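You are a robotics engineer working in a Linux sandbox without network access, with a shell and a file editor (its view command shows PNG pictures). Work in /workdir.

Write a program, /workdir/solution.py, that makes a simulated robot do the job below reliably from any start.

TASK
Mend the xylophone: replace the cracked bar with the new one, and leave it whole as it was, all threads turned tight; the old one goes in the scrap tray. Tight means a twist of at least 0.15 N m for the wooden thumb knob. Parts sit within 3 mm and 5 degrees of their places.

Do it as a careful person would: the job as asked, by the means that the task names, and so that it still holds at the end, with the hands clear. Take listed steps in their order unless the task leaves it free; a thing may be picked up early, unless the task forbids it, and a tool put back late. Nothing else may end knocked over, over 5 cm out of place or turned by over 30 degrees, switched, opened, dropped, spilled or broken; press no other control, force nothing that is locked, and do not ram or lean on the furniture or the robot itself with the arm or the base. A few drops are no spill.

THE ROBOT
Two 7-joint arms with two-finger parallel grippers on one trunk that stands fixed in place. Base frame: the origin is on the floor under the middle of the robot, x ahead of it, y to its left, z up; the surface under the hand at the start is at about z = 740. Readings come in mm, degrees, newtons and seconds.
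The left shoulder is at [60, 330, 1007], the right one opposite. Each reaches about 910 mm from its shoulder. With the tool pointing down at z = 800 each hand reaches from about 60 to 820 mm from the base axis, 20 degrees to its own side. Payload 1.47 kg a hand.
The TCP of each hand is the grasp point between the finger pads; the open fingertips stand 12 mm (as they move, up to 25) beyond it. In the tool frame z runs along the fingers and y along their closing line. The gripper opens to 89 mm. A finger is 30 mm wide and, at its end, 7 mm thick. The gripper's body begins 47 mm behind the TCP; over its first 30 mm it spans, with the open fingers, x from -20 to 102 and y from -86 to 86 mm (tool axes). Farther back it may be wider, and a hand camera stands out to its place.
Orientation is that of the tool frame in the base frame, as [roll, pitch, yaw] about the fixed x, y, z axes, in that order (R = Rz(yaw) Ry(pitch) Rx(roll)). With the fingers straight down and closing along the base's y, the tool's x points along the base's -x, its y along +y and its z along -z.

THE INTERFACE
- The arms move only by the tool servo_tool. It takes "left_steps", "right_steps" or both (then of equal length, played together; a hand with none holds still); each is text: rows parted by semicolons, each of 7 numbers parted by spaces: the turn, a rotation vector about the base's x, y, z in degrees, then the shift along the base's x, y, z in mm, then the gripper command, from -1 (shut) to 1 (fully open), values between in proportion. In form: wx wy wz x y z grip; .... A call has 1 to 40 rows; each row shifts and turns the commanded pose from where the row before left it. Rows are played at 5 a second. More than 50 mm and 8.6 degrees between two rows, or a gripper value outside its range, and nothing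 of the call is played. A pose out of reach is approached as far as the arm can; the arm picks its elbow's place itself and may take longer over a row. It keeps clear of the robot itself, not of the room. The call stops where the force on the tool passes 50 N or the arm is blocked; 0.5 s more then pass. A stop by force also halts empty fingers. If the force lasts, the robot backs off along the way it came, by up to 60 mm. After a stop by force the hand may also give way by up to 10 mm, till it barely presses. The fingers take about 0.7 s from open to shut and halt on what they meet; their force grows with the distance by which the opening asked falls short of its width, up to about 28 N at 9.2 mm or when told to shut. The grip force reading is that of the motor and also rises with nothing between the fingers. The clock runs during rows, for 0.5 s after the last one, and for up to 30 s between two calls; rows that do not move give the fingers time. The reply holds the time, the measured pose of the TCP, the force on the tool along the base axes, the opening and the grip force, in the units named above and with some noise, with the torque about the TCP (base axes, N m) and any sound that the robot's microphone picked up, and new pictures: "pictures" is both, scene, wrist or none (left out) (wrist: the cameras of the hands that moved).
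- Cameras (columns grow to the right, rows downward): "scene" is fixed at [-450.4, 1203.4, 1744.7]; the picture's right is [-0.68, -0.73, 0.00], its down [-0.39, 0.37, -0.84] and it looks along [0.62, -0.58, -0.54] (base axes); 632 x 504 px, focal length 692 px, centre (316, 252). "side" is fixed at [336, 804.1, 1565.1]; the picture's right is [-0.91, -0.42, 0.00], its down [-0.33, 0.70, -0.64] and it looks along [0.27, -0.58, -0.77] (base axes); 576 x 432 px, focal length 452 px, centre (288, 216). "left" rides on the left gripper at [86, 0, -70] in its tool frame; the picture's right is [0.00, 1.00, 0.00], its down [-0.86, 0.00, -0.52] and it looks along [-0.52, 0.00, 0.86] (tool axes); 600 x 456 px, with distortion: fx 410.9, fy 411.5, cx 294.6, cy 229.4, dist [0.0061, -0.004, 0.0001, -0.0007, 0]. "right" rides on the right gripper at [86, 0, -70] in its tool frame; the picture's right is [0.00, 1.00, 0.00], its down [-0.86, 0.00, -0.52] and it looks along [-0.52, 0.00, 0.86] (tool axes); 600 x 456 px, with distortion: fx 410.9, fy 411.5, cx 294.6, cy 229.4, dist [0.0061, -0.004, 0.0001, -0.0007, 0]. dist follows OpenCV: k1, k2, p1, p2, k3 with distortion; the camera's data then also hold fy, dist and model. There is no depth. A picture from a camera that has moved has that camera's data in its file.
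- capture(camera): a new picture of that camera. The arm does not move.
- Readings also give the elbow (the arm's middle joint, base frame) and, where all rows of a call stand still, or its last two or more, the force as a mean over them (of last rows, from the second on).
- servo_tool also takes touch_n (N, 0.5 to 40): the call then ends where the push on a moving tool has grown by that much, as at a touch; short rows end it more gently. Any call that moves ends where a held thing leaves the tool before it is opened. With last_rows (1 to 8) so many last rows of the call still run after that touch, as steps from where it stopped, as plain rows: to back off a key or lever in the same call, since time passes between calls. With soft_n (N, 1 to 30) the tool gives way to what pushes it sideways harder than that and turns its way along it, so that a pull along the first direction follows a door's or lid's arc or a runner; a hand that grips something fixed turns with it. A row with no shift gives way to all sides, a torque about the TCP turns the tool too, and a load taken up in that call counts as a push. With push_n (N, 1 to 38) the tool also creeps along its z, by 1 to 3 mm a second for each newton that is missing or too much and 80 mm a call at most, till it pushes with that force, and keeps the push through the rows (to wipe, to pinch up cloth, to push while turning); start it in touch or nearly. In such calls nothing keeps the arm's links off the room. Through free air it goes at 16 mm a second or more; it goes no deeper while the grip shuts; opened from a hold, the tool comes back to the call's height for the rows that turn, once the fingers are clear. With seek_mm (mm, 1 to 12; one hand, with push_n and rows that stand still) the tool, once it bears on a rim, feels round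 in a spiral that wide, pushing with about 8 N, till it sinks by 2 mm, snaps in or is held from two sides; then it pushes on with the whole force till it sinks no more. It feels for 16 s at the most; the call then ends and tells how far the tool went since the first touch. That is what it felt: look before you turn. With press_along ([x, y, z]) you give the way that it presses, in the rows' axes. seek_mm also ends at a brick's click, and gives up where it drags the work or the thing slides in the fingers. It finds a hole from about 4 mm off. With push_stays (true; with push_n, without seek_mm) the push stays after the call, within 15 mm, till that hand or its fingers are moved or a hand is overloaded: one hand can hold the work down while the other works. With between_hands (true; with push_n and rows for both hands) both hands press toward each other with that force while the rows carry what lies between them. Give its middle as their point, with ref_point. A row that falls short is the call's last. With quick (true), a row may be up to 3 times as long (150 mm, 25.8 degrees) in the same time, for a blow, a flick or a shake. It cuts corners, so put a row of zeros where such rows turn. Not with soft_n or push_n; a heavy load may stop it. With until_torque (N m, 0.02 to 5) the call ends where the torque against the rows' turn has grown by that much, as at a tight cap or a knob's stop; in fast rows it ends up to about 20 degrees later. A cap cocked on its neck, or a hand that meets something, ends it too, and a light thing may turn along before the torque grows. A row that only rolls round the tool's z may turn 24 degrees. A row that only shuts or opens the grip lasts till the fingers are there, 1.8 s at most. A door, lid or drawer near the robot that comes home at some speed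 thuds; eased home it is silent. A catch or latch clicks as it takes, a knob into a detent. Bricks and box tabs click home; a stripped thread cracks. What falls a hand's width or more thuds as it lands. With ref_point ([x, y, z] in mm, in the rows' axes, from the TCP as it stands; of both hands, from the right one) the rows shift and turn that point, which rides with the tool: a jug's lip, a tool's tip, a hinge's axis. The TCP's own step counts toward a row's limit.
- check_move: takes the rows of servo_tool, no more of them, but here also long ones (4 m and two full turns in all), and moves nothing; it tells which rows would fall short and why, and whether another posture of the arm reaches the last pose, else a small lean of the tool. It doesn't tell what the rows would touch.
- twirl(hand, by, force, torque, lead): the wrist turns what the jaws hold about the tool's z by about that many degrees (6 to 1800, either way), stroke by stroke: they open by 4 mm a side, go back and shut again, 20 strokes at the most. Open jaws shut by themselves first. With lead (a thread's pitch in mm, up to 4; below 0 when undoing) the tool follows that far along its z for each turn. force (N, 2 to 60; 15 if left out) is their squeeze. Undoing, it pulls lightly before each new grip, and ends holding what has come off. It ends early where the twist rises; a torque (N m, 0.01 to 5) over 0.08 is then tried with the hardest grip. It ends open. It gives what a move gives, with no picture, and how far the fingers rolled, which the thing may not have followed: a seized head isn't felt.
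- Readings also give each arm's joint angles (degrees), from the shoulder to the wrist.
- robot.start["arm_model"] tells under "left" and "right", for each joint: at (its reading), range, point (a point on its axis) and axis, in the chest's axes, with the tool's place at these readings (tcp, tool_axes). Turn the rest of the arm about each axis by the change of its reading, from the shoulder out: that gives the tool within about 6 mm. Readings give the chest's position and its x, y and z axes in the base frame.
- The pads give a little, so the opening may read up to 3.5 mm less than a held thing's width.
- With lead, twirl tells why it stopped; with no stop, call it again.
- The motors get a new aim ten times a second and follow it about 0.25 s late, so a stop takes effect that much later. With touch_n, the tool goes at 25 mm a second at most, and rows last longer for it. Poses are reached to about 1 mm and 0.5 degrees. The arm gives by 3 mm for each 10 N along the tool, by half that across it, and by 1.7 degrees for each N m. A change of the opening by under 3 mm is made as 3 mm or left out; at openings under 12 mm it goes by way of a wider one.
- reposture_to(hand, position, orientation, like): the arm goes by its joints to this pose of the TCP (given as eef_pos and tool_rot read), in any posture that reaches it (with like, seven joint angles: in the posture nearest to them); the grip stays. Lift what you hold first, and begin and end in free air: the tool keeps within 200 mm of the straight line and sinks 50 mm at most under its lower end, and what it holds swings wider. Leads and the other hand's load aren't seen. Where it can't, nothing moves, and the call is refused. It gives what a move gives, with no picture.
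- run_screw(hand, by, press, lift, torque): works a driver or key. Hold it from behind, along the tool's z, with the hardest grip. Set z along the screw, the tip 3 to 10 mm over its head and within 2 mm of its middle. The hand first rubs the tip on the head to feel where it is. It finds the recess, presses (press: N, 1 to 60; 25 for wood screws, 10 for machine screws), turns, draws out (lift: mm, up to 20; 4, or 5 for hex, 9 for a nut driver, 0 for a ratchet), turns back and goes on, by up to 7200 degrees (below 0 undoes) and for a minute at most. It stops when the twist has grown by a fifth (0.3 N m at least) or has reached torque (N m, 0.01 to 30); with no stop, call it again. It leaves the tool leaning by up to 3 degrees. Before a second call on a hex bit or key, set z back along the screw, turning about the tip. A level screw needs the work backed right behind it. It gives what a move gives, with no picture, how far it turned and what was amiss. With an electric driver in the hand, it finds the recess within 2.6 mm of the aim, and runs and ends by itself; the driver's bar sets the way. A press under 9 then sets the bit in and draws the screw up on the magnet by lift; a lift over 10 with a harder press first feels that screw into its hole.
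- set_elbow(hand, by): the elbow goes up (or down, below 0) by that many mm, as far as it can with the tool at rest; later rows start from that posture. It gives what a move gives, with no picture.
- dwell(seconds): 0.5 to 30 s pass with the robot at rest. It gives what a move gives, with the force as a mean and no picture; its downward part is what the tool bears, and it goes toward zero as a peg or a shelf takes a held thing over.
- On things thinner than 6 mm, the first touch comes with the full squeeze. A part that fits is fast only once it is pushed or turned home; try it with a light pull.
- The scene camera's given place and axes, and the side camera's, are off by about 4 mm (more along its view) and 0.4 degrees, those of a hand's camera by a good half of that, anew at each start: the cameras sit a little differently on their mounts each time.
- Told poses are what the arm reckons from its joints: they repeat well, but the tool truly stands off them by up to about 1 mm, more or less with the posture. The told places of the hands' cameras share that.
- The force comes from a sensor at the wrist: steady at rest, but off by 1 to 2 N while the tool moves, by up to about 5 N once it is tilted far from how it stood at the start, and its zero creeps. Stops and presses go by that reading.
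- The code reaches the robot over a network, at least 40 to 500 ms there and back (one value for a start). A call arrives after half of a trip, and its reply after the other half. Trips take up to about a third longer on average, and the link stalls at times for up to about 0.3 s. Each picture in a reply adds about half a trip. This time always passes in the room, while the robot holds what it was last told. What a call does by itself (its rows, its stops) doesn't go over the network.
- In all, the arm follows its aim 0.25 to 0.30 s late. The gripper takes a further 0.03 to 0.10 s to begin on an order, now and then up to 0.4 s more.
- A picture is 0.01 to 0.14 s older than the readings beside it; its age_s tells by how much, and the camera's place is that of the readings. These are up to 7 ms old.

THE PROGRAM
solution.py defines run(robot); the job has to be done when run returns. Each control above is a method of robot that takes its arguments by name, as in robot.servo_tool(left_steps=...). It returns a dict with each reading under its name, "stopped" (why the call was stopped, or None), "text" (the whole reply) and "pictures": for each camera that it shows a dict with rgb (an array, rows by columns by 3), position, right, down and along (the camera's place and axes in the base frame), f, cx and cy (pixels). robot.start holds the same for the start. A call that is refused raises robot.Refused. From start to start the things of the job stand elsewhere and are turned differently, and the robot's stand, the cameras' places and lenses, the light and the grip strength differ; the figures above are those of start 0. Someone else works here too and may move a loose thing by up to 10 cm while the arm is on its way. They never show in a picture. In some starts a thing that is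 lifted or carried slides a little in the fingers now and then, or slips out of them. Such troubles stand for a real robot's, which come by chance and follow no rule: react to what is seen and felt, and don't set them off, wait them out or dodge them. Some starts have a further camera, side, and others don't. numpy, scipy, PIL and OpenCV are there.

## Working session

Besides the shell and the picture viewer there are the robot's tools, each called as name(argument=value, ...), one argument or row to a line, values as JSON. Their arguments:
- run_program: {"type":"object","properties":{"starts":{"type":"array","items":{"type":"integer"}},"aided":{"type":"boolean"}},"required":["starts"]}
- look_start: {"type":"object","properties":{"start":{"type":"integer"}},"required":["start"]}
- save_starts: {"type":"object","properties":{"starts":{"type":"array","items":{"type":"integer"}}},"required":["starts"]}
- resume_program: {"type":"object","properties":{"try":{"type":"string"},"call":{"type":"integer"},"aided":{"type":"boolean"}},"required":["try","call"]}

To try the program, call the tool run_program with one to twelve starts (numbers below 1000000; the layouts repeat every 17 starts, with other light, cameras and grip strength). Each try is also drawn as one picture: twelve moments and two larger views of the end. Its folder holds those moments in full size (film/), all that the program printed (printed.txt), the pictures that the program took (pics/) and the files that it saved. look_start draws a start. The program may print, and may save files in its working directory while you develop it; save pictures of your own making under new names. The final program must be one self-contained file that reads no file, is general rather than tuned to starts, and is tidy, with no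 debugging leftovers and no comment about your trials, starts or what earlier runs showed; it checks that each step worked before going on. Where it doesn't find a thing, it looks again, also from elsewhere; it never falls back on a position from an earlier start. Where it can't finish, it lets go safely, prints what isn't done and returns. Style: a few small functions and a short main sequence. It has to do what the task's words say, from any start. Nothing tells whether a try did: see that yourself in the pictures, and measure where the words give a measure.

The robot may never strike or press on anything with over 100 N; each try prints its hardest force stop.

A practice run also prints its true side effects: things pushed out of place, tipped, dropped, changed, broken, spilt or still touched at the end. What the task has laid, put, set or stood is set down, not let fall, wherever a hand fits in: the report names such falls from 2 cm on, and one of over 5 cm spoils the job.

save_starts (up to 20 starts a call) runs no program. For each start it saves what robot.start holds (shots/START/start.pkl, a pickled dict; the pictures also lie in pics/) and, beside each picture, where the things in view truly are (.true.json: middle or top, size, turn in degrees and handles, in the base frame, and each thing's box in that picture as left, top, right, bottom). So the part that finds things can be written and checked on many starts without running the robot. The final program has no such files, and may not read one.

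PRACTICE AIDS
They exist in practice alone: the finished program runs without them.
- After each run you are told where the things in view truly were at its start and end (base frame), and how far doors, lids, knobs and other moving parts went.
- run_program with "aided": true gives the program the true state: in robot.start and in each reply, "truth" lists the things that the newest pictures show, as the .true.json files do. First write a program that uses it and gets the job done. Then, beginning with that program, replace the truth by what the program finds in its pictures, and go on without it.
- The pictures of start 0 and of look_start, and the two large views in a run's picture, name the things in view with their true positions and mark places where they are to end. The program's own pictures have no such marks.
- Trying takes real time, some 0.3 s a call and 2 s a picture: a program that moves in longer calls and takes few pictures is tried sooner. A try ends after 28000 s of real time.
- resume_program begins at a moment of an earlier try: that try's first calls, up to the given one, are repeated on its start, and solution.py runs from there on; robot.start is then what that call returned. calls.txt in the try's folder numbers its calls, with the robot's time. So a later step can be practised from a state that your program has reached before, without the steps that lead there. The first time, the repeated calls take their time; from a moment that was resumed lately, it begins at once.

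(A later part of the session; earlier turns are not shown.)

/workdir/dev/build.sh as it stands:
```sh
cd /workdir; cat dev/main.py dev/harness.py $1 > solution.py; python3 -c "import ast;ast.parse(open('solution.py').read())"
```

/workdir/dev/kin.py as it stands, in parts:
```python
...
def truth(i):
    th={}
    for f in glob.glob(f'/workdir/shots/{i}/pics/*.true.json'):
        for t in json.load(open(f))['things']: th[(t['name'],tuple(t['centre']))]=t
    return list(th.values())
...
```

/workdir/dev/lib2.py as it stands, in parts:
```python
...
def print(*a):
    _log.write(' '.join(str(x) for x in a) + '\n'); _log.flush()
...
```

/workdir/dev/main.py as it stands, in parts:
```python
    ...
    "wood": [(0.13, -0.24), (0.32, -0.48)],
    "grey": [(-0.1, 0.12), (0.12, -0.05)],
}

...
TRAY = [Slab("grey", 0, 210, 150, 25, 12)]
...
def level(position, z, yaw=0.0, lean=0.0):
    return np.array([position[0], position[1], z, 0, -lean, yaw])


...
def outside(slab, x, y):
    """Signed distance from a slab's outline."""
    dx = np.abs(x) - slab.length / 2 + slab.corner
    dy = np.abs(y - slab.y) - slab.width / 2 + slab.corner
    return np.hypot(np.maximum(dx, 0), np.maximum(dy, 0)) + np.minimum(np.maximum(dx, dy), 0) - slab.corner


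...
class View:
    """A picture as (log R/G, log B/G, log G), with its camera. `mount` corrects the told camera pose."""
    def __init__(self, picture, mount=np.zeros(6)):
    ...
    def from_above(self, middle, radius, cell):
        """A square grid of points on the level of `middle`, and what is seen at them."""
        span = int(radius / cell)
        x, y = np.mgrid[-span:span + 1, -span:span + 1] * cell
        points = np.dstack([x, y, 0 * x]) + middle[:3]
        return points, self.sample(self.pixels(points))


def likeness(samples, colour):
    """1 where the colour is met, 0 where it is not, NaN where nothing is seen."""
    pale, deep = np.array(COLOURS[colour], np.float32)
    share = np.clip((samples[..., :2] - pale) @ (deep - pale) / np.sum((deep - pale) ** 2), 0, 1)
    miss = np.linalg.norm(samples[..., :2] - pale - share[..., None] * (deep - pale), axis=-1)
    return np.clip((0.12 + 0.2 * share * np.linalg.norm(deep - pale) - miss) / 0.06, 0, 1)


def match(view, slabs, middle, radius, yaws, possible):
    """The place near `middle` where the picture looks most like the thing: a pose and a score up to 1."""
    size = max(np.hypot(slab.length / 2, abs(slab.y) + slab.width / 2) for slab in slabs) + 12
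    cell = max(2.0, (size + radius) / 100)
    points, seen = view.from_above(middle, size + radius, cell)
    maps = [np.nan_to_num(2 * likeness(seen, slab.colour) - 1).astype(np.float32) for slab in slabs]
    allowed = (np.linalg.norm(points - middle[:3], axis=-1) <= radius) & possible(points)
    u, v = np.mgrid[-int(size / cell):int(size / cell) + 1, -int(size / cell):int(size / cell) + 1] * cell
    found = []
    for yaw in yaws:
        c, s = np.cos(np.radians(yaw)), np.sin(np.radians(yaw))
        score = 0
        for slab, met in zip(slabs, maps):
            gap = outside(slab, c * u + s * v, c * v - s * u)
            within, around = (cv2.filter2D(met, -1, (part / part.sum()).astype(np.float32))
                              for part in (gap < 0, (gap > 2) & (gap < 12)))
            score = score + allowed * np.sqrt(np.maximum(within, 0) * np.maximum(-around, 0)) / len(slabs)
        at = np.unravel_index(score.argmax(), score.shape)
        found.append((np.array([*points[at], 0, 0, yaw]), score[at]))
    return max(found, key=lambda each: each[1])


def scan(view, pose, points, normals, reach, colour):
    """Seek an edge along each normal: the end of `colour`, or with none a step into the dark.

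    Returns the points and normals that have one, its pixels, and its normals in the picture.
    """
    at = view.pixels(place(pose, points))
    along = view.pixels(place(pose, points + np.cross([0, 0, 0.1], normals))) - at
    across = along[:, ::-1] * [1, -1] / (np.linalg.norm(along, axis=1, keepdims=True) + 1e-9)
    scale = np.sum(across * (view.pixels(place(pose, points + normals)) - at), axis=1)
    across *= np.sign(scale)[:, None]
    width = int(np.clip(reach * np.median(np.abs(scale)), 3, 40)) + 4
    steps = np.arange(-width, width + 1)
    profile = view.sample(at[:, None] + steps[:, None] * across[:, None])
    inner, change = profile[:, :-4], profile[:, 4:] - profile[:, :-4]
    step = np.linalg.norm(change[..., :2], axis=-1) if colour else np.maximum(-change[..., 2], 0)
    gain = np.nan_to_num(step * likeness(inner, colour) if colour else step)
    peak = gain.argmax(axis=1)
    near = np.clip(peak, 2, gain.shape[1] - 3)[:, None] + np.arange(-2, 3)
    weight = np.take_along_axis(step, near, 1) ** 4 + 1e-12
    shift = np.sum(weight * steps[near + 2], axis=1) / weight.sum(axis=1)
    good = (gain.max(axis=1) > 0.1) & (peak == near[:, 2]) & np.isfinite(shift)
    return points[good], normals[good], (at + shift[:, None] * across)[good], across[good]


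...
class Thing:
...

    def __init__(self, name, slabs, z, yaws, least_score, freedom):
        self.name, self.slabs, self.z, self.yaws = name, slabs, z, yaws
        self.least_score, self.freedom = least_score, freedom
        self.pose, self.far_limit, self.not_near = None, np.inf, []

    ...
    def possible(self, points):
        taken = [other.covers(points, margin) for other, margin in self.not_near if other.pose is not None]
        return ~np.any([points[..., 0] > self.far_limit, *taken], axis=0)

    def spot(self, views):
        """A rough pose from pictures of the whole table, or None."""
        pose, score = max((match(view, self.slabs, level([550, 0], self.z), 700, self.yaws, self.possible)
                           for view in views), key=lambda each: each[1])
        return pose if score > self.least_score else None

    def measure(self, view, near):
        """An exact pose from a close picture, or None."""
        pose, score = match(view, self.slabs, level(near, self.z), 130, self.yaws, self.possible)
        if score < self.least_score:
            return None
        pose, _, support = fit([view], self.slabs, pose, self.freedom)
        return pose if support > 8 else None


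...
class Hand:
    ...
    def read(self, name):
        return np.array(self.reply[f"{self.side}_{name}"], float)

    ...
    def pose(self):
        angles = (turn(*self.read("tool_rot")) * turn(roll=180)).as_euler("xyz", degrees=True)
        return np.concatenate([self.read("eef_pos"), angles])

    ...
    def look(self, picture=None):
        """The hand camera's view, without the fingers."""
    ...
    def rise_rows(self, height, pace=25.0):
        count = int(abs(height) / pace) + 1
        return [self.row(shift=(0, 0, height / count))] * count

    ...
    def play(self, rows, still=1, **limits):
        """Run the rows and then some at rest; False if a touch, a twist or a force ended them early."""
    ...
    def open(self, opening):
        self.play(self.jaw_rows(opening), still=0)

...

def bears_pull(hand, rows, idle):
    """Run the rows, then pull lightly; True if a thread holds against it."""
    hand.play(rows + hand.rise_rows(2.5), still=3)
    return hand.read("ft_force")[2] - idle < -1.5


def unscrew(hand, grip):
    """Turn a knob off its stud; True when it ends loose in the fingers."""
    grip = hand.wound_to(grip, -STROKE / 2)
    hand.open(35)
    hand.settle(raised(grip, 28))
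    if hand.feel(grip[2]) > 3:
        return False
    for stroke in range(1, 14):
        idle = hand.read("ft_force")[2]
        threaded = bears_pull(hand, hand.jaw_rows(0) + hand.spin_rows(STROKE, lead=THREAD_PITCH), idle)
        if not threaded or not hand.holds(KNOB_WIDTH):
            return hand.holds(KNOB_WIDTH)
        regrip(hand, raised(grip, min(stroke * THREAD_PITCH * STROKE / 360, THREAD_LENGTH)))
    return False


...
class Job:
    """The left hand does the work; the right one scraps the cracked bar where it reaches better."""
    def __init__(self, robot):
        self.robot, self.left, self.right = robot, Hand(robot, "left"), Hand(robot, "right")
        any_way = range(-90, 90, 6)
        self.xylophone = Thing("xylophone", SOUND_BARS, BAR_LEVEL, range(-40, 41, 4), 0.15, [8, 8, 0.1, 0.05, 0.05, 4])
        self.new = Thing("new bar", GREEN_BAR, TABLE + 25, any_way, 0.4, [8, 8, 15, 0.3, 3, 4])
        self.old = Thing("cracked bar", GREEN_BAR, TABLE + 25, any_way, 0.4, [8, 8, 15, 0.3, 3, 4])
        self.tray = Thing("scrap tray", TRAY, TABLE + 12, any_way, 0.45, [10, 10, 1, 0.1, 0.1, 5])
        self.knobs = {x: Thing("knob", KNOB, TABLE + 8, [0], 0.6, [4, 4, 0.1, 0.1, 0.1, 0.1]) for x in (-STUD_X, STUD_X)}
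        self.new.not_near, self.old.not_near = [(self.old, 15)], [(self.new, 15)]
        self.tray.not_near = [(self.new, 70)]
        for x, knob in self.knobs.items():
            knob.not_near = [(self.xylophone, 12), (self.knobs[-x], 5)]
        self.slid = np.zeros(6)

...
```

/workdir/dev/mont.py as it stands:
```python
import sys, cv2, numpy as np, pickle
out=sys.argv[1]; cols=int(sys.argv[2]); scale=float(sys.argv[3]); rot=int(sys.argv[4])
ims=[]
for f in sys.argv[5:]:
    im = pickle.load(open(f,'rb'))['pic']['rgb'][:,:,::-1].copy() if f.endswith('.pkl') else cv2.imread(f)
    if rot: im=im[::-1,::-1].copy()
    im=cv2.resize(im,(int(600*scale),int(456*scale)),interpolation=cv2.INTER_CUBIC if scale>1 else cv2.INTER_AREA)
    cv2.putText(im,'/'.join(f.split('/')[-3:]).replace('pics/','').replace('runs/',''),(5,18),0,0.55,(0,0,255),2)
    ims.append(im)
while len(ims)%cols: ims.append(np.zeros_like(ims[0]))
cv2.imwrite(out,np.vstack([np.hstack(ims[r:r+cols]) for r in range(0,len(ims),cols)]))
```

```bash
cd /workdir && cat > dev/t9.py <<'E'
import sys,pickle,time; sys.path.insert(0,'dev')
from main import *
from kin import truth
np.set_printoptions(precision=0,suppress=True,linewidth=150)
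class R: pass
for i in range(17):
    r=R(); r.start=pickle.load(open(f'shots/{i}/start.pkl','rb')); T=truth(i); j=Job(r); t0=time.time()
    x=[t for t in T if 'xylo' in t['name']][0]; nb=[t for t in T if 'new' in t['name']][0]
    views=[h.look(r.start['pictures'][h.side]) for h in (j.left,j.right)]+[View(r.start['pictures'][c]) for c in ('scene','side') if c in r.start['pictures']]
    j.old.pose=j.xylophone.pose=j.xylophone.spot(views)
    for t in (j.new,j.tray): t.far_limit=j.xylophone.pose[0]+125
    j.new.pose=j.new.spot(views)
    s=''
    for v in views:
        p,sc=match(v,TRAY,level([550,0],j.tray.z),700,j.tray.yaws,j.tray.possible)
        s+=' | %s %4.0f %.2f'%(p[:2]-x['centre'][:2],p[5],sc)
    print(i,s)
E
python3 dev/t9.py
```

```text
0  | [-310.  359.]  -90 0.30 | [ -24. -305.]    0 0.62 | [  27. -314.]  -90 0.60 | [-133. -137.]  -90 0.39
1  | [-311.  -28.]  -90 0.34 | [ -33. -288.]    0 0.67 | [  76. -692.]  -78 0.72 | [ -25. -246.]  -42 0.36
2  | [-307.  119.]  -90 0.13 | [  -5. -293.]  -12 0.80 | [  29. -285.]   78 0.56 | [ -38. -276.]   72 0.38
3  | [-307.  -75.]  -90 0.31 | [ -54. -327.]  -90 0.51 | [ -21. -294.]    6 0.76 | [  21. -319.]  -90 0.40
4  | [-28. 425.]  -90 0.12 | [ -12. -306.]   18 0.74 | [  -3. -290.]   18 0.67 | [  -3. -290.]   18 0.77
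5  | [-310.  274.]  -90 0.22 | [  -7. -298.]   -6 0.73 | [ -24. -315.]   -6 0.70 | [ -15. -298.]   -6 0.81
6  | [-303.  264.]  -84 0.36 | [ -33. -308.]  -12 0.67 | [ -50. -333.]  -90 0.61 | [-387. -669.]  -72 0.40
7  | [-310.  335.]  -90 0.31 | [ -15. -287.]    0 0.62 | [  52. -674.]  -78 0.72 | [ -24. -287.]   -6 0.79
8  | [   2. -247.]  -18 0.00 | [ -24. -297.]  -12 0.68 | [ -41. -305.]   78 0.55 | [ -41. -272.]   72 0.58
9  | [-301.  240.]  -84 0.37 | [  10. -306.]    0 0.71 | [  27. -315.]  -90 0.59 | [  27. -290.]  -90 0.49
10  | [-311.  275.]  -90 0.34 | [  -8. -297.]   -6 0.68 | [ -42. -288.]   78 0.56 | [ -25. -288.]   -6 0.61
11  | [   7. -280.]   72 0.00 | [  -2. -313.]    0 0.66 | [ -19. -288.]    6 0.50 | [ -44. -322.]  -90 0.62
12  | [   4. -300.]    0 0.29 | [ -21. -309.]    0 0.67 | [-257. -755.]    0 0.29 | [ -21. -300.]    0 0.79
13  | [-304.  -49.]  -90 0.35 | [ -26. -319.]    0 0.63 | [  24. -319.]  -66 0.55 | [  24. -327.]  -90 0.60
14  | [-35. 393.]   18 0.07 | [ -27. -305.]    6 0.67 | [ -27. -305.]    6 0.84 | [ -44. -305.]    0 0.78
15  | [-310.   -1.]  -90 0.31 | [  27. -295.]    0 0.54 | [  52. -682.]  -78 0.63 | [  -7. -295.]    6 0.64
16  | [-310.  265.]  -90 0.18 | [ -41. -273.]   66 0.54 | [ -15. -298.]  -18 0.62 | [ -24. -298.]  -18 0.73
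```

```bash
cd /workdir && python3 dev/mont.py dev/a.jpg 3 0.8 0 shots/1/pics/000_right.png shots/7/pics/000_right.png shots/15/pics/000_right.png shots/1/pics/000_scene.png shots/7/pics/000_scene.png shots/15/pics/000_scene.png; ls shots/1 shots/1/pics
```

```text
shots/1:
pics
start.pkl

shots/1/pics:
000_left.json
000_left.png
000_left.true.json
000_right.json
000_right.png
000_right.true.json
000_scene.json
000_scene.png
000_scene.true.json
000_side.json
000_side.png
000_side.true.json
```

View /workdir/dev/a.jpg

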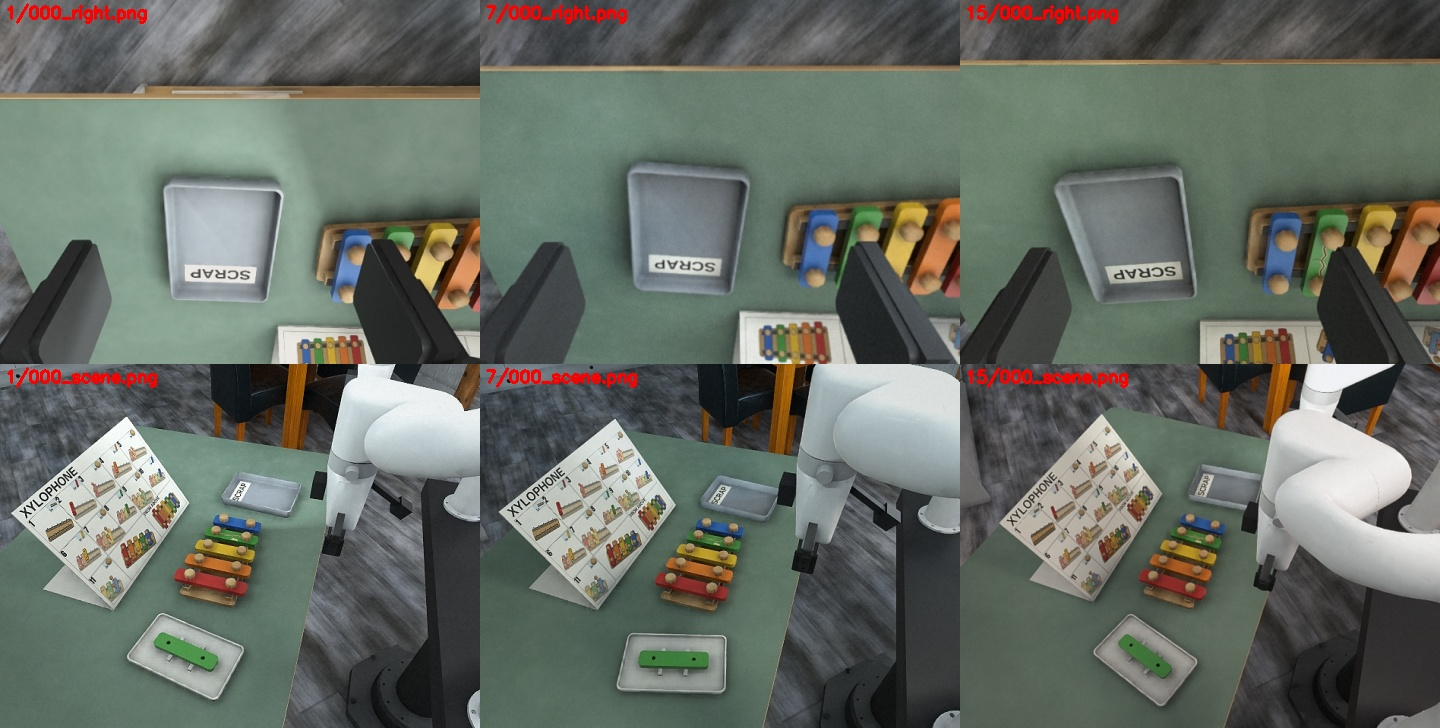

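```bash
cd /workdir && cat > dev/t10.py <<'E'
import sys,pickle,time; sys.path.insert(0,'dev')
from main import *
from kin import truth
np.set_printoptions(precision=2,suppress=True,linewidth=200)
class R: pass
for i in range(17):
    r=R(); r.start=pickle.load(open(f'shots/{i}/start.pkl','rb')); T=truth(i); j=Job(r); t0=time.time()
    x=[t for t in T if 'xylo' in t['name']][0]
    s=''
    for c in ('right','scene','side'):
        if c not in r.start['pictures']: continue
        v=View(r.start['pictures'][c])
        _,a=v.from_above(np.array([x['centre'][0]-170,x['centre'][1]-150,740]),25,2.)
        _,b=v.from_above(np.array([x['centre'][0]-20,x['centre'][1]-303,745]),20,2.)
        s+=' | %s %s'%(np.nanmedian(a,axis=(0,1))[:2],np.nanmedian(b,axis=(0,1))[:2])
    print(i,s)
E
python3 dev/t10.py 2>/dev/null
```

```text
0  | [-0.11 -0.15] [ 0.01 -0.01] | [-0.13 -0.12] [-0.03  0.03] | [-0.  0.] [-0. -0.]
1  | [-0.14 -0.11] [-0.05  0.03] | [-0.19 -0.11] [-0.08  0.05] | [-0.29 -0.03] [-0.17  0.09]
2  | [-0.18 -0.09] [-0.08  0.05] | [-0.15 -0.09] [-0.05  0.04] | [-0.11 -0.15] [ 0.03 -0.02]
3  | [-0.01 -0.2 ] [ 0.08 -0.05] | [-0.19 -0.1 ] [-0.09  0.03] | [-0.24 -0.06] [-0.14  0.08]
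4  | [-0.14 -0.16] [-0.07  0.01] | [-0.15 -0.14] [-0.05  0.  ] | [-0.13 -0.15] [-0.05  0.01]
5  | [-0.09 -0.17] [-0.   -0.02] | [-0.06 -0.14] [ 0.01 -0.03] | [-0.1  -0.18] [-0.01 -0.03]
6  | [-0.13 -0.09] [-0.04  0.04] | [-0.13 -0.12] [-0.03  0.02] | [-0.01 -0.03] [ 0.02 -0.02]
7  | [-0.16 -0.12] [-0.08  0.05] | [-0.19 -0.13] [-0.12  0.06] | [-0.17 -0.12] [-0.09  0.04]
8  | [-0.15 -0.09] [-0.05  0.04] | [-0.2  -0.13] [-0.09  0.03] | [-0.17 -0.07] [-0.08  0.05]
9  | [-0.13 -0.15] [-0.07  0.02] | [-0.14 -0.14] [-0.08  0.05] | [-0.16 -0.13] [-0.11  0.06]
10  | [-0.17 -0.12] [-0.1   0.05] | [-0.16 -0.13] [-0.09  0.04] | [-0.21 -0.07] [-0.14  0.09]
11  | [-0.1  -0.12] [0.   0.02] | [-0.15 -0.13] [-0.04  0.02] | [-0.15 -0.14] [-0.04  0.02]
12  | [-0.16 -0.09] [-0.07  0.05] | [-0.04  0.01] [-0.04  0.01] | [-0.14 -0.11] [-0.05  0.02]
13  | [-0.17 -0.11] [-0.06  0.03] | [-0.16 -0.13] [-0.05  0.02] | [-0.12 -0.14] [-0.01  0.01]
14  | [-0.2  -0.08] [-0.1   0.07] | [-0.17 -0.11] [-0.07  0.03] | [-0.17 -0.09] [-0.01  0.  ]
15  | [-0.14 -0.14] [-0.05  0.  ] | [-0.02 -0.01] [-0.04  0.03] | [-0.1  -0.12] [-0.02  0.02]
16  | [-0.13 -0.13] [-0.06  0.04] | [-0.11 -0.15] [-0.04  0.02] | [-0.09 -0.13] [-0.03  0.01]
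```

```bash
cd /workdir && python3 - <<'E'
s=open('dev/main.py').read()
s=s.replace('''    "grey": [(-0.1, 0.12), (0.12, -0.05)],
''','''    "grey": [(-0.15, 0.14), (0.12, -0.07)],
    "table": [(-0.28, -0.06), (-0.03, -0.27)],
''')
old=s[s.index('def match('):s.index('def scan(')]
new='''def match(view, thing, middle, radius):
    """The place near `middle` where the picture looks most like the thing: a pose and a score up to 1."""
    size = max(np.hypot(slab.length / 2, abs(slab.y) + slab.width / 2) for slab in thing.slabs) + 12
    cell = max(2.0, (size + radius) / 100)
    points, seen = view.from_above(level(middle, thing.z), size + radius, cell)
    allowed = (np.linalg.norm(points[..., :2] - middle[:2], axis=-1) <= radius) & thing.possible(points)
    u, v = np.mgrid[-int(size / cell):int(size / cell) + 1, -int(size / cell):int(size / cell) + 1] * cell
    inner = [2 * likeness(seen, slab.colour) - 1 for slab in thing.slabs]
    outer = [2 * likeness(seen, thing.ground) - 1 if thing.ground else -met for met in inner]

    def mean(met, part):
        return np.maximum(cv2.filter2D(np.nan_to_num(met), -1, (part / part.sum()).astype(np.float32)), 0)

    found = []
    for yaw in thing.yaws:
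        c, s = np.cos(np.radians(yaw)), np.sin(np.radians(yaw))
        gaps = [outside(slab, c * u + s * v, c * v - s * u) for slab in thing.slabs]
        score = allowed * np.mean([np.sqrt(mean(within, gap < 0) * mean(around, (gap > 2) & (gap < 12)))
                                   for gap, within, around in zip(gaps, inner, outer)], axis=0)
        at = np.unravel_index(score.argmax(), score.shape)
        found.append((np.array([*points[at], 0, 0, yaw]), score[at]))
    return max(found, key=lambda each: each[1])


'''
s=s.replace(old,new)
s=s.replace('''    def __init__(self, name, slabs, z, yaws, least_score, freedom):
        self.name, self.slabs, self.z, self.yaws = name, slabs, z, yaws
''','''    def __init__(self, name, slabs, z, yaws, least_score, freedom, ground=None):
        self.name, self.slabs, self.z, self.yaws, self.ground = name, slabs, z, yaws, ground
''')
s=s.replace('''        pose, score = max((match(view, self.slabs, level([550, 0], self.z), 700, self.yaws, self.possible)
                           for view in views), key=lambda each: each[1])
''','''        pose, score = max((match(view, self, [550, 0], 700) for view in views), key=lambda each: each[1])
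''')
s=s.replace('match(view, self.slabs, level(near, self.z), 130, self.yaws, self.possible)','match(view, self, near, 130)')
s=s.replace('any_way, 0.45, [10, 10, 1, 0.1, 0.1, 5])','any_way, 0.45, [10, 10, 1, 0.1, 0.1, 5], "table")')
open('dev/main.py','w').write(s)
E
sed -i 's/match(v,TRAY,level(\[550,0\],j.tray.z),700,j.tray.yaws,j.tray.possible)/match(v,j.tray,[550,0],700)/' dev/t9.py; python3 dev/t9.py
```

```text
0  | [-310.  359.]  -90 0.30 | [ -24. -305.]    0 0.62 | [ -57. -305.]  -90 0.61 | [  44. -314.]  -48 0.38
1  | [-303.  -28.]  -90 0.29 | [ -33. -288.]    0 0.65 | [ -50. -313.]  -90 0.61 | [-286.  225.]   72 0.26
2  | [-299.  178.]  -90 0.13 | [  -5. -293.]  -12 0.67 | [ -47. -276.]  -90 0.56 | [ -38. -276.]   72 0.33
3  | [-298.  253.]  -90 0.31 | [ -54. -319.]  -90 0.52 | [ -54. -302.]  -90 0.56 | [  21. -294.]  -90 0.38
4  | [-37. 434.]   30 0.05 | [ -12. -306.]   18 0.59 | [  30. -273.]  -72 0.53 | [ -45. -290.]  -90 0.53
5  | [-310.   64.]  -90 0.19 | [  -7. -298.]   -6 0.72 | [  -7. -315.]   -6 0.68 | [ -15. -306.]   -6 0.79
6  | [-294.  -98.]   84 0.32 | [ -33. -308.]  -12 0.62 | [  25. -341.]  -90 0.61 | [-151. -173.]  -78 0.21
7  | [-301.   33.]   84 0.31 | [ -24. -287.]    0 0.58 | [  27. -287.]  -90 0.58 | [ -24. -287.]   -6 0.59
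8  | [  52. -263.]  -18 0.00 | [ -24. -297.]  -12 0.62 | [ -49. -322.]  -90 0.56 | [ -49. -297.]   78 0.57
9  | [-293. -130.]   84 0.33 | [  18. -306.]    0 0.67 | [  27. -306.]  -90 0.60 | [  27. -290.]  -90 0.50
10  | [-303.  275.]  -90 0.29 | [  -8. -297.]   -6 0.62 | [ -42. -280.]   78 0.57 | [ -59. -297.]  -90 0.56
11  | [-195. -204.]   72 0.00 | [  -2. -313.]    0 0.65 | [ -52. -313.]  -90 0.51 | [ -35. -322.]  -84 0.63
12  | [   4. -300.]    0 0.30 | [ -21. -309.]    0 0.66 | [-190.   11.]   78 0.21 | [ -21. -300.]    0 0.66
13  | [-304.  -49.]  -90 0.33 | [ -26. -319.]    0 0.60 | [  16. -319.]  -90 0.52 | [  32. -335.]  -90 0.61
14  | [ -61. -280.]   72 0.00 | [ -35. -313.]    0 0.57 | [ -19. -305.]    0 0.64 | [ -44. -305.]    0 0.65
15  | [-301.  319.]  -90 0.33 | [  27. -295.]    0 0.53 | [  27. -312.]  -90 0.59 | [ -41. -304.]  -90 0.57
16  | [-310.   55.]  -90 0.16 | [ -49. -290.]   72 0.54 | [ -49. -290.]   66 0.57 | [   2. -306.]  -18 0.61
```

```bash
cd /workdir && sed -i 's/mean(around, (gap > 2) \& (gap < 12)))/mean(around, (gap > cell) \& (gap < cell + 10)))/' dev/main.py && sed -i 's/for slab in thing.slabs) + 12$/for slab in thing.slabs) + 20/' dev/main.py && python3 dev/t9.py && python3 dev/t8.py
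```

```text
0  | [-312.  348.]  -90 0.37 | [ -15. -306.]    6 0.92 | [ -49. -314.]  -84 0.64 | [  45. -314.]  -48 0.37
1  | [-304.  -19.]  -90 0.36 | [ -16. -290.]    0 0.94 | [ -16. -316.]   -6 0.64 | [-287.  228.]   66 0.26
2  | [-310.  231.]  -90 0.14 | [  -4. -296.]  -12 0.96 | [  -4. -279.]  -12 0.75 | [   4. -262.]   -6 0.43
3  | [-300.  240.]  -90 0.39 | [ -12. -304.]    6 0.77 | [ -20. -295.]    6 0.89 | [  22. -295.]   84 0.39
4  | [-54. 413.]   36 0.04 | [ -12. -308.]   18 0.99 | [  -3. -291.]   18 0.93 | [  -3. -291.]   18 0.89
5  | [-312.  269.]  -90 0.22 | [ -15. -300.]   -6 0.96 | [ -23. -308.]   -6 0.98 | [ -15. -300.]   -6 1.00
6  | [-304.  260.]  -90 0.40 | [ -24. -309.]  -12 0.95 | [ -50. -326.]   84 0.65 | [-143. -182.]  -78 0.21
7  | [-312.  331.]  -90 0.38 | [  -6. -289.]   -6 0.83 | [  19. -298.]   84 0.61 | [ -23. -281.]   -6 0.96
8  | [  70. -306.]   66 0.00 | [  -6. -297.]  -12 0.90 | [ -49. -314.]   84 0.59 | [ -15. -297.]  -12 0.69
9  | [-303. -130.]  -90 0.43 | [   2. -308.]    0 0.90 | [  -6. -291.]   -6 0.63 | [  28. -291.]   84 0.51
10  | [-304.  262.]  -90 0.38 | [ -16. -290.]   -6 0.88 | [ -41. -273.]   84 0.60 | [ -24. -290.]   -6 0.80
11  | [-61. 576.]   18 0.00 | [ -10. -316.]    6 0.99 | [ -19. -290.]    6 0.60 | [  -2. -307.]    6 0.63
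12  | [  -4. -302.]    0 0.31 | [  -4. -310.]    0 0.81 | [-191.   12.]   84 0.21 | [ -21. -302.]   -6 0.97
13  | [-305.  -40.]  -90 0.41 | [   0. -311.]    6 0.79 | [   9. -311.]  -78 0.54 | [  17. -320.]  -84 0.64
14  | [-104.  389.]  -54 0.00 | [ -27. -307.]    0 0.96 | [ -27. -307.]    0 0.99 | [ -36. -307.]    0 0.94
15  | [-312.    8.]  -90 0.34 | [  11. -298.]    6 0.78 | [  19. -289.]  -84 0.62 | [  -6. -289.]    6 0.97
16  | [-303.  261.]  -90 0.25 | [  -6. -300.]  -18 0.84 | [ -15. -291.]  -18 0.93 | [ -23. -300.]  -18 0.93
0 (array([-8., 10.]), np.float64(0.0)) (array([-2., -4.]), np.float64(-6.0)) (array([ -15., -306.]), np.float64(6.0)) [0, 28] 1.3
1 (array([12., -6.]), np.float64(0.0)) (array([ 9., -1.]), np.float64(-12.0)) (array([ -16., -290.]), np.float64(0.0)) [24, 4] 1.3
2 (array([ 0., 10.]), np.float64(0.0)) (array([-12.,  -0.]), np.float64(-12.0)) (array([  -4., -296.]), np.float64(-12.0)) [26, 0] 1.4
3 (array([-7.,  1.]), np.float64(-8.0)) (array([-11.,  -9.]), np.float64(-6.0)) (array([ -20., -295.]), np.float64(6.0)) [8, 0] 1.4
4 (array([-2.,  5.]), np.float64(0.0)) (array([-10.,  -6.]), np.float64(-6.0)) (array([ -12., -308.]), np.float64(18.0)) [0, 0] 1.4
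5 (array([-8., -4.]), np.float64(-4.0)) (array([-1., -2.]), np.float64(-6.0)) (array([ -23., -308.]), np.float64(-6.0)) [10, 0] 1.4
6 (array([ 12., -11.]), np.float64(0.0)) (array([ 5., -7.]), np.float64(6.0)) (array([ -24., -309.]), np.float64(-12.0)) [10, 14] 1.3
7 (array([ 1., 11.]), np.float64(0.0)) (array([-6.,  8.]), np.float64(18.0)) (array([  -6., -289.]), np.float64(-6.0)) [24, 0] 1.4
8 (array([  1., -17.]), np.float64(0.0)) (array([-6., -7.]), np.float64(-18.0)) (array([  -6., -297.]), np.float64(-12.0)) [0, 22] 1.3
9 (array([-8., -4.]), np.float64(0.0)) (array([-7., -1.]), np.float64(30.0)) (array([   2., -308.]), np.float64(0.0)) [16, 0] 1.4
10 (array([12., 13.]), np.float64(0.0)) None (array([ -16., -290.]), np.float64(-6.0)) [22, 6] 1.3
11 (array([-3.,  4.]), np.float64(0.0)) (array([-8.,  6.]), np.float64(6.0)) (array([ -10., -316.]), np.float64(6.0)) [0, 0] 1.3
12 (array([-9.,  6.]), np.float64(0.0)) (array([-5.,  8.]), np.float64(6.0)) (array([  -4., -310.]), np.float64(0.0)) [0, 0] 1.4
13 (array([-5., -1.]), np.float64(0.0)) (array([-10.,  -2.]), np.float64(-12.0)) (array([   0., -311.]), np.float64(6.0)) [18, 26] 1.3
14 (array([-3.,  4.]), np.float64(0.0)) (array([-5., -8.]), np.float64(18.0)) (array([ -27., -307.]), np.float64(0.0)) [0, 0] 1.3
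15 (array([1., 2.]), np.float64(0.0)) (array([-5., -1.]), np.float64(-12.0)) (array([  11., -298.]), np.float64(6.0)) [30, 0] 1.3
16 (array([ 1., -4.]), np.float64(0.0)) (array([-8., -8.]), np.float64(6.0)) (array([ -15., -291.]), np.float64(-18.0)) [8, 0] 1.3
```

```bash
cd /workdir && sh dev/build.sh
```

```text
(no output)
```

run_program(
  starts=[0],
  aided=true,
)

```text
start 0: the program ran to its end; ended at 303 s after 119 calls; force stops 1, the hardest at 54 N; side effects: none; picture: runs/015_start0/film.png
truly, at the start (base frame, mm): toy xylophone middle [641.0, 255.0, 765.0], turned -90.0 degrees; red bar middle [641.0, 363.0, 776.0], turned -90.0 degrees; orange bar middle [641.0, 309.0, 776.0], turned -90.0 degrees; yellow bar middle [641.0, 255.0, 776.0], turned -90.0 degrees; new bar middle [647.0, 558.0, 758.0], turned -98.0 degrees; blue bar middle [641.0, 147.0, 776.0], turned -90.0 degrees; wooden thumb knob middle [591.0, 363.0, 790.0], turned -90.0 degrees; wooden thumb knob middle [690.0, 363.0, 790.0], turned -90.0 degrees; wooden thumb knob middle [594.0, 309.0, 790.0], turned -90.0 degrees; wooden thumb knob middle [687.0, 309.0, 790.0], turned -90.0 degrees; wooden thumb knob middle [597.0, 255.0, 790.0], turned -90.0 degrees; wooden thumb knob middle [684.0, 255.0, 790.0], turned -90.0 degrees; wooden thumb knob middle [600.0, 201.0, 790.0], turned -90.0 degrees; wooden thumb knob middle [681.0, 201.0, 790.0], turned -90.0 degrees; wooden thumb knob middle [603.0, 147.0, 790.0], turned -90.0 degrees; wooden thumb knob middle [678.0, 147.0, 790.0], turned -90.0 degrees
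truly, at the end (base frame, mm): toy xylophone middle [517.0, 296.0, 765.0], turned -128.0 degrees; red bar middle [583.0, 381.0, 776.0], turned -128.0 degrees; orange bar middle [550.0, 339.0, 776.0], turned -128.0 degrees; yellow bar middle [517.0, 296.0, 776.0], turned -128.0 degrees; new bar middle [647.0, 558.0, 758.0], turned -98.0 degrees; blue bar middle [450.0, 211.0, 776.0], turned -128.0 degrees; wooden thumb knob middle [544.0, 412.0, 790.0], turned -128.0 degrees; wooden thumb knob middle [622.0, 351.0, 790.0], turned -128.0 degrees; wooden thumb knob middle [513.0, 367.0, 790.0], turned -128.0 degrees; wooden thumb knob middle [587.0, 310.0, 790.0], turned -128.0 degrees; wooden thumb knob middle [482.0, 323.0, 790.0], turned -128.0 degrees; wooden thumb knob middle [551.0, 269.0, 790.0], turned -128.0 degrees; wooden thumb knob middle [510.0, 168.0, 748.0], turned 42.0 degrees; wooden thumb knob middle [515.0, 229.0, 795.0], turned -170.0 degrees; wooden thumb knob middle [421.0, 234.0, 790.0], turned -128.0 degrees; wooden thumb knob middle [480.0, 188.0, 790.0], turned -128.0 degrees
Stopped: the knob was not found. Not done: taking the far knob off, scrapping the cracked bar, fitting the new bar, screwing the far knob tight, screwing the near knob tight, putting the xylophone back in its place.
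```

```bash
cd /workdir && grep -n "STOP" runs/015_start0/log.txt | cut -c1-260; grep -n "take_off_knob" runs/015_start0/log.txt; wc -l runs/015_start0/log.txt
```

```text
88:  #48 143.3 servo l 7 d 0.0 0.0 -16.1 0.0 | p 511.0 167.7 766.9 r -179.6 0.0 113.4 J7 145.4 F -0.1 0.3 0.2 T 0.0 op 24.4 STOP stopped in row 7 (left hand): the force on the tool changed by as much as was asked; the commanded pose now li
146:  #82 238.8 servo l 4 d 0.5 -0.0 -54.7 0.0 | p 515.3 229.8 807.7 r -179.9 -0.2 115.9 J7 132.5 F -2.0 0.0 -1.6 T 0.02 op 23.9 STOP stopped in row 4 (left hand): the force on the tool passed its limit at 54 N (the readings are from after the 
147:  #83 240.2 servo l 18 d 0.0 0.0 -42.7 0.0 | p 515.3 229.8 807.7 r -179.9 -0.2 115.9 J7 132.5 F -0.5 -0.1 -2.6 T 0.0 op 23.9 STOP stopped in row 2 (left hand): the force on the tool changed by as much as was asked; the commanded pose now li
34:> take_off_knob (_, -40.30) 
98:< take_off_knob  = None
99:> take_off_knob (_, 40.30) 
208 runs/015_start0/log.txt
```

View /workdir/runs/015_start0/film.png

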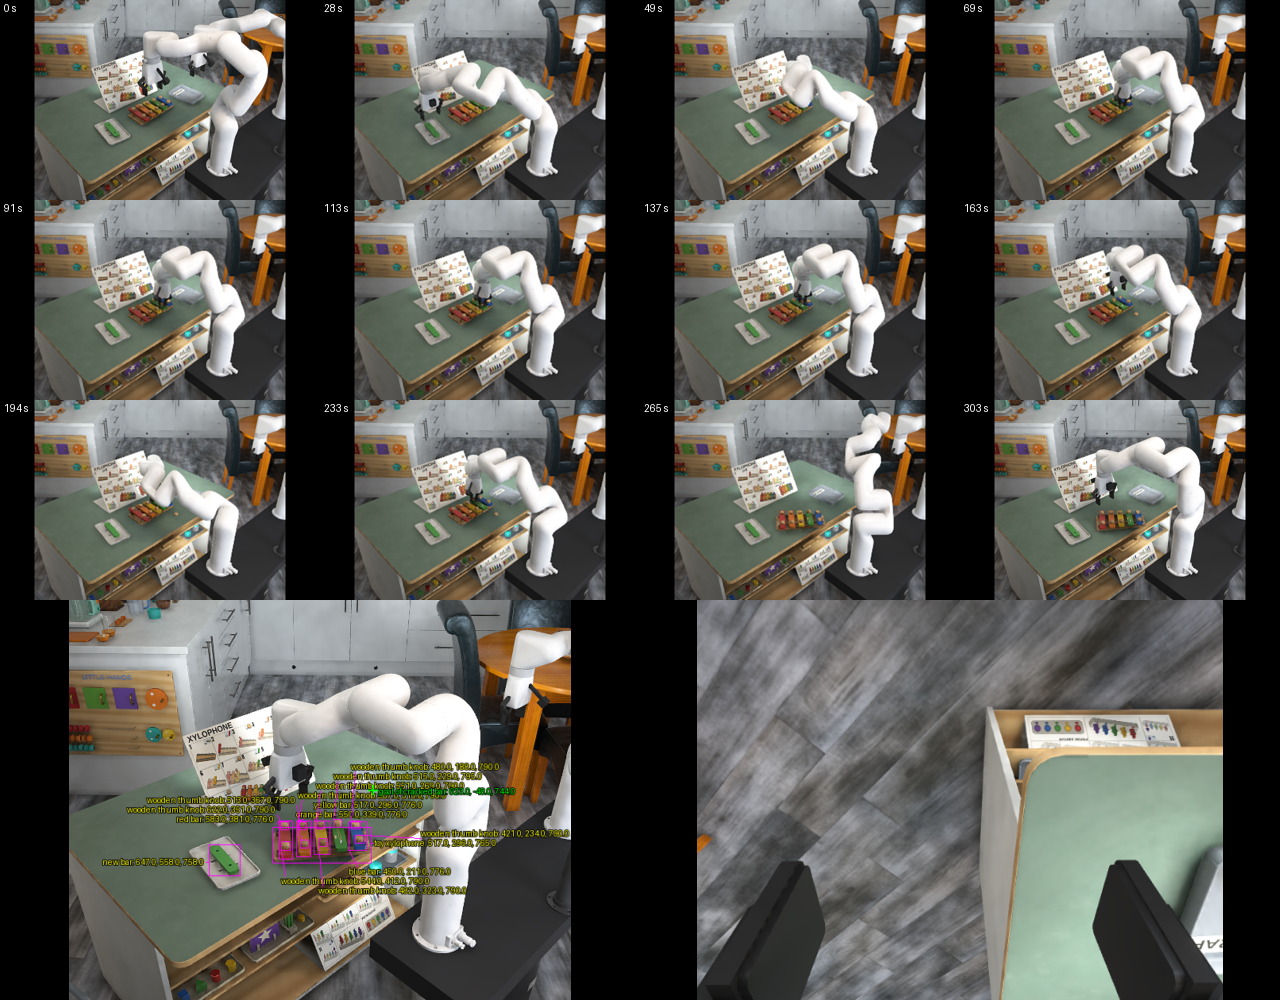

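```bash
cd /workdir && sed -n '60,90p;118,150p' runs/015_start0/log.txt | cut -c1-150
```

```text
  #22 53.1 servo l 11 d 0.0 0.0 -27.4 0.0 | p 600.4 201.1 808.3 r 179.8 0.1 -174.9 J7 -125.8 F -0.3 -0.2 0.3 T 0.01 op 35.6 
  #23 57.9 servo l 18 d 0.0 0.0 3.3 288.0 | p 600.4 201.8 811.1 r -179.7 0.0 113.1 J7 137.9 F -0.4 -0.3 -5.3 T 0.01 op 23.9 
  #24 62.9 servo l 15 d 0.0 0.0 0.0 -287.8 | p 600.7 201.8 813.3 r -179.7 0.0 -174.8 J7 -126.3 F 0.1 0.3 -0.2 T 0.0 op 35.1 
  #25 64.3 servo l 2 d 0.1 -0.9 -3.4 0.1 | p 600.8 200.7 809.4 r 179.6 0.1 -174.7 J7 -125.7 F 0.0 0.1 -0.3 T 0.0 op 35.1 
  #26 69.0 servo l 18 d 0.0 0.0 3.3 288.0 | p 600.4 200.5 811.2 r -179.9 0.2 113.6 J7 137.7 F 0.4 1.2 -4.8 T 0.03 op 24.8 
  #27 74.0 servo l 15 d 0.0 0.0 0.0 -288.3 | p 600.4 200.5 813.2 r 179.9 0.2 -174.8 J7 -126.3 F 0.0 0.2 -0.1 T 0.0 op 35.1 
  #28 75.3 servo l 2 d 0.4 0.4 -2.6 0.1 | p 601.1 201.2 810.7 r 179.8 -0.2 -174.7 J7 -126.5 F -0.2 0.3 -0.1 T 0.0 op 35.1 
  #29 80.1 servo l 18 d 0.0 0.0 3.3 288.0 | p 600.9 200.9 813.0 r -179.8 -0.2 113.2 J7 137.5 F -0.4 -1.4 -5.0 T -0.01 op 23.9 
  #30 85.1 servo l 15 d 0.0 0.0 0.0 -287.9 | p 601.2 200.6 814.3 r 179.9 -0.2 -174.8 J7 -126.5 F 0.0 0.2 -0.3 T -0.01 op 35.1 
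  #31 86.4 servo l 2 d -0.4 0.3 -2.8 0.1 | p 601.2 201.1 812.3 r 179.9 -0.2 -174.8 J7 -126.5 F 0.0 0.0 0.0 T 0.01 op 35.1 
  #32 91.4 servo l 18 d 0.0 0.0 3.3 288.0 | p 600.5 200.9 813.6 r -179.8 0.0 113.3 J7 137.5 F 0.2 0.6 -5.4 T 0.02 op 24.8 
  #33 96.4 servo l 15 d 0.0 0.0 0.0 -288.0 | p 601.0 201.9 815.7 r -179.8 0.0 -174.7 J7 -126.7 F 0.0 0.2 0.0 T 0.0 op 34.9 
  #34 97.7 servo l 2 d -0.2 -1.0 -3.4 0.0 | p 600.4 200.7 812.2 r -179.8 0.0 -174.6 J7 -126.3 F 0.3 0.0 -0.3 T 0.0 op 34.9 
  #35 102.4 servo l 18 d 0.0 0.0 3.3 288.0 | p 600.7 200.5 813.6 r 179.9 -0.1 113.4 J7 137.9 F 0.2 1.5 -5.0 T 0.03 op 24.8 
  #36 107.4 servo l 15 d 0.0 0.0 0.0 -288.1 | p 600.7 200.7 816.0 r 180.0 0.0 -174.7 J7 -126.7 F -0.1 0.3 -0.3 T 0.0 op 34.9 
  #37 108.7 servo l 2 d 0.1 0.2 -3.0 0.0 | p 600.6 200.5 812.8 r 180.0 0.0 -174.5 J7 -126.1 F 0.1 0.0 -0.2 T 0.0 op 34.9 
  #38 113.5 servo l 18 d 0.0 0.0 3.3 288.0 | p 600.6 200.8 814.8 r 180.0 0.1 113.3 J7 137.6 F 0.2 0.8 -5.2 T 0.01 op 24.4 
  #39 118.5 servo l 15 d 0.0 0.0 0.0 -288.0 | p 600.7 200.4 816.5 r 179.6 -0.2 -174.9 J7 -126.6 F -0.1 0.3 -0.3 T -0.01 op 35.1 
  #40 119.8 servo l 2 d 0.1 0.5 -2.6 0.2 | p 601.2 200.7 813.5 r 180.0 0.1 -174.8 J7 -126.4 F 0.1 0.1 0.0 T -0.01 op 35.1 
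  #41 124.5 servo l 18 d 0.0 0.0 3.3 288.0 | p 600.9 201.4 816.0 r -179.5 0.4 113.3 J7 137.0 F 0.3 1.2 -5.8 T 0.02 op 24.8 
  #42 129.5 servo l 15 d 0.0 0.0 0.0 -288.0 | p 600.9 201.3 818.2 r -179.6 0.3 -174.7 J7 -126.5 F -0.1 0.3 -0.3 T -0.01 op 35.1 
  #43 130.9 servo l 2 d -0.1 -0.4 -3.6 0.0 | p 600.6 200.8 814.4 r -180.0 -0.1 -174.6 J7 -126.3 F 0.1 0.2 -0.1 T 0.0 op 35.1 
  #44 135.6 servo l 18 d 0.0 0.0 3.3 288.0 | p 600.4 200.7 817.5 r 179.8 -0.1 113.5 J7 137.6 F 0.0 0.0 -0.2 T -0.01 op 23.9 
 < unscrew  = True
 > stand_knob (left, [510.8 168.7 740. ]) 
  #45 137.0 servo l 2 d 0.0 0.0 15.5 0.0 | p 600.5 200.6 833.5 r 179.8 -0.1 113.4 J7 136.9 F 0.0 0.3 0.0 T -0.01 op 23.9 
  #46 138.9 servo l 5 d -89.7 -31.9 0.0 0.0 | p 511.2 169.5 833.3 r 179.8 -0.1 113.5 J7 140.3 F 0.0 0.2 -0.2 T 0.0 op 23.9 
  #47 140.7 servo l 4 d -0.4 -0.8 -52.3 0.0 | p 510.4 167.4 781.1 r -179.6 0.0 113.4 J7 144.5 F 0.1 0.2 0.0 T 0.0 op 24.4 
  #48 143.3 servo l 7 d 0.0 0.0 -16.1 0.0 | p 511.0 167.7 766.9 r -179.6 0.0 113.4 J7 145.4 F -0.1 0.3 0.2 T 0.0 op 24.4 STOP stopped in row 7 (left h
  #49 144.6 servo l 1 d 0.0 0.0 0.0 0.0 | p 511.1 167.7 766.9 r -179.6 0.0 113.4 J7 145.4 F 0.1 0.2 -0.3 T 0.0 op 40.0 
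  #50 146.6 servo l 5 d 0.0 0.0 93.1 0.0 | p 510.5 167.6 859.8 r -179.8 0.1 113.4 J7 138.4 F 0.0 0.1 -0.3 T 0.0 op 40.0 
   < match (pic60, xylophone) = ([637.3 200.8 776. 0. 0. 0. ], 0.37)
   < fit ((pic60), (red, orange, yellow, blue)) = ([640.4 200.5 776. -0. 0. -0.2], [-2.2 -1. -4.3 0.4 0.2 0.1], 61.09)
  < find  = [640.4 200.5 776. -0. 0. -0.2]
 < draw_near  = None
 > unscrew (left, [680.7 200.4 809. 0. -0. 0. ]) 
  #61 165.7 servo l 1 d 0.0 0.0 0.0 0.0 | p 641.4 200.3 876.8 r 179.9 0.1 -0.1 J7 27.7 F 0.0 0.0 -0.2 T 0.0 op 34.9 
  #62 171.4 servo l 24 d 39.3 0.1 -39.8 -171.8 | p 680.6 200.4 837.7 r -180.0 0.0 -172.2 J7 -134.2 F -0.1 0.2 -0.4 T 0.0 op 34.9 
  #63 174.7 servo l 12 d 0.0 0.0 -28.7 0.0 | p 680.5 200.5 808.2 r -180.0 0.0 -172.1 J7 -133.0 F -0.1 0.2 0.0 T 0.0 op 34.9 
  #64 179.6 servo l 18 d 0.0 0.0 3.3 288.0 | p 680.4 200.6 810.5 r -179.7 0.2 115.9 J7 134.5 F -0.7 1.3 -3.6 T 0.01 op 23.9 
  #65 184.2 servo l 15 d 0.0 0.0 0.0 -287.8 | p 680.2 200.9 812.3 r -179.7 0.1 -172.0 J7 -133.1 F 0.0 0.2 -0.1 T 0.0 op 35.1 
  #66 185.5 servo l 2 d 0.5 -0.5 -2.5 0.1 | p 681.0 200.4 810.3 r 179.9 -0.2 -171.8 J7 -133.1 F 0.1 0.3 -0.1 T -0.01 op 35.1 
  #67 190.2 servo l 18 d 0.0 0.0 3.3 288.0 | p 681.0 200.1 811.5 r 179.9 0.0 116.0 J7 134.9 F 0.2 -0.5 -3.1 T 0.03 op 24.8 
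  #68 194.4 servo l 15 d 0.0 0.0 0.0 -287.9 | p 680.8 200.6 814.0 r 179.8 -0.2 -172.0 J7 -133.0 F 0.1 0.2 -0.1 T 0.0 op 35.1 
  #69 195.8 servo l 2 d -0.1 -0.2 -3.4 0.1 | p 680.6 200.1 810.6 r -179.9 0.1 -171.9 J7 -132.7 F -0.1 0.2 0.0 T -0.01 op 35.1 
  #70 200.5 servo l 18 d 0.0 0.0 3.3 288.0 | p 680.7 199.9 812.2 r 179.9 0.3 116.3 J7 134.8 F -0.5 1.4 -4.3 T 0.02 op 24.4 
  #71 205.1 servo l 15 d 0.0 0.0 0.0 -288.2 | p 680.7 199.9 813.7 r -179.6 0.1 -172.0 J7 -133.2 F 0.0 0.2 0.0 T 0.01 op 35.1 
  #72 206.4 servo l 2 d 0.0 0.5 -2.3 0.1 | p 680.7 200.6 811.6 r -180.0 -0.2 -171.9 J7 -133.2 F 0.0 0.3 -0.1 T 0.0 op 35.1 
  #73 211.1 servo l 18 d 0.0 0.0 3.3 288.0 | p 680.8 201.0 813.9 r 179.5 0.3 116.1 J7 134.1 F 0.4 -0.7 -4.8 T 0.02 op 24.8 
  #74 215.7 servo l 15 d 0.0 0.0 0.0 -288.0 | p 680.4 200.4 814.9 r 180.0 0.0 -172.0 J7 -134.0 F -0.1 0.4 -0.3 T 0.01 op 34.9 
  #75 217.0 servo l 2 d 0.3 -0.0 -2.7 0.1 | p 680.5 200.6 812.8 r 179.9 0.0 -171.9 J7 -133.9 F 0.0 0.1 0.1 T 0.0 op 34.9 
  #76 221.7 servo l 18 d 0.0 0.0 3.3 288.0 | p 680.8 201.2 814.7 r 179.7 0.1 116.2 J7 134.2 F -0.8 1.4 -5.2 T 0.03 op 24.8 
  #77 226.8 servo l 15 d 0.0 0.0 0.0 -288.1 | p 680.6 200.9 816.7 r 179.9 -0.1 -172.0 J7 -133.7 F 0.0 0.3 -0.4 T 0.01 op 34.9 
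  #78 228.1 servo l 2 d 0.1 -0.5 -3.7 0.1 | p 680.7 199.9 813.3 r 179.9 -0.1 -171.9 J7 -133.4 F 0.1 0.5 -0.2 T 0.0 op 34.9 
  #79 233.2 servo l 18 d 0.0 0.0 3.3 288.0 | p 679.4 202.0 814.3 r 179.9 -0.2 116.6 J7 134.5 F -2.3 3.0 -0.2 T -0.01 op 24.4 
 < unscrew  = True
 > stand_knob (left, [510.9 233.6 740. ]) 
  #80 234.6 servo l 2 d 0.0 0.0 18.7 0.0 | p 681.3 199.9 834.6 r 179.9 0.1 116.3 J7 133.9 F 0.1 -0.1 -5.0 T 0.04 op 24.4 
  #81 237.1 servo l 8 d -170.4 33.7 0.0 0.0 | p 510.4 233.6 835.7 r -180.0 -0.1 116.2 J7 131.1 F 0.0 -0.2 -5.3 T -0.01 op 24.4 
  #82 238.8 servo l 4 d 0.5 -0.0 -54.7 0.0 | p 515.3 229.8 807.7 r -179.9 -0.2 115.9 J7 132.5 F -2.0 0.0 -1.6 T 0.02 op 23.9 STOP stopped in row 4 (le
  #83 240.2 servo l 18 d 0.0 0.0 -42.7 0.0 | p 515.3 229.8 807.7 r -179.9 -0.2 115.9 J7 132.5 F -0.5 -0.1 -2.6 T 0.0 op 23.9 STOP stopped in row 2 (le
  #84 241.6 servo l 1 d 0.0 0.0 0.0 0.0 | p 515.5 229.8 807.9 r -180.0 -0.2 116.0 J7 132.5 F -0.2 0.1 -0.1 T 0.01 op 40.0 
  #85 243.3 servo l 4 d 0.0 0.0 52.1 0.0 | p 515.1 230.0 859.8 r -180.0 -0.2 116.0 J7 130.5 F -0.1 0.3 -0.2 T 0.01 op 40.0 
 < stand_knob  = None
```

```bash
cd /workdir && python3 - <<'E'
s=open('dev/main.py').read()
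old=s[s.index('def bears_pull('):s.index('def unscrew(')]
new='''def bears_pull(hand, rows, idle):
    """Run the rows, then rise little by little; True as soon as a thread holds against it."""
    for first in (rows, [], [], []):
        hand.play(first + hand.rise_rows(2.5), still=3)
        if hand.read("ft_force")[2] - idle < -1.5:
            return True
    return False


'''
s=s.replace(old,new)
open('dev/main.py','w').write(s)
E
sh dev/build.sh
```

```text
(no output)
```

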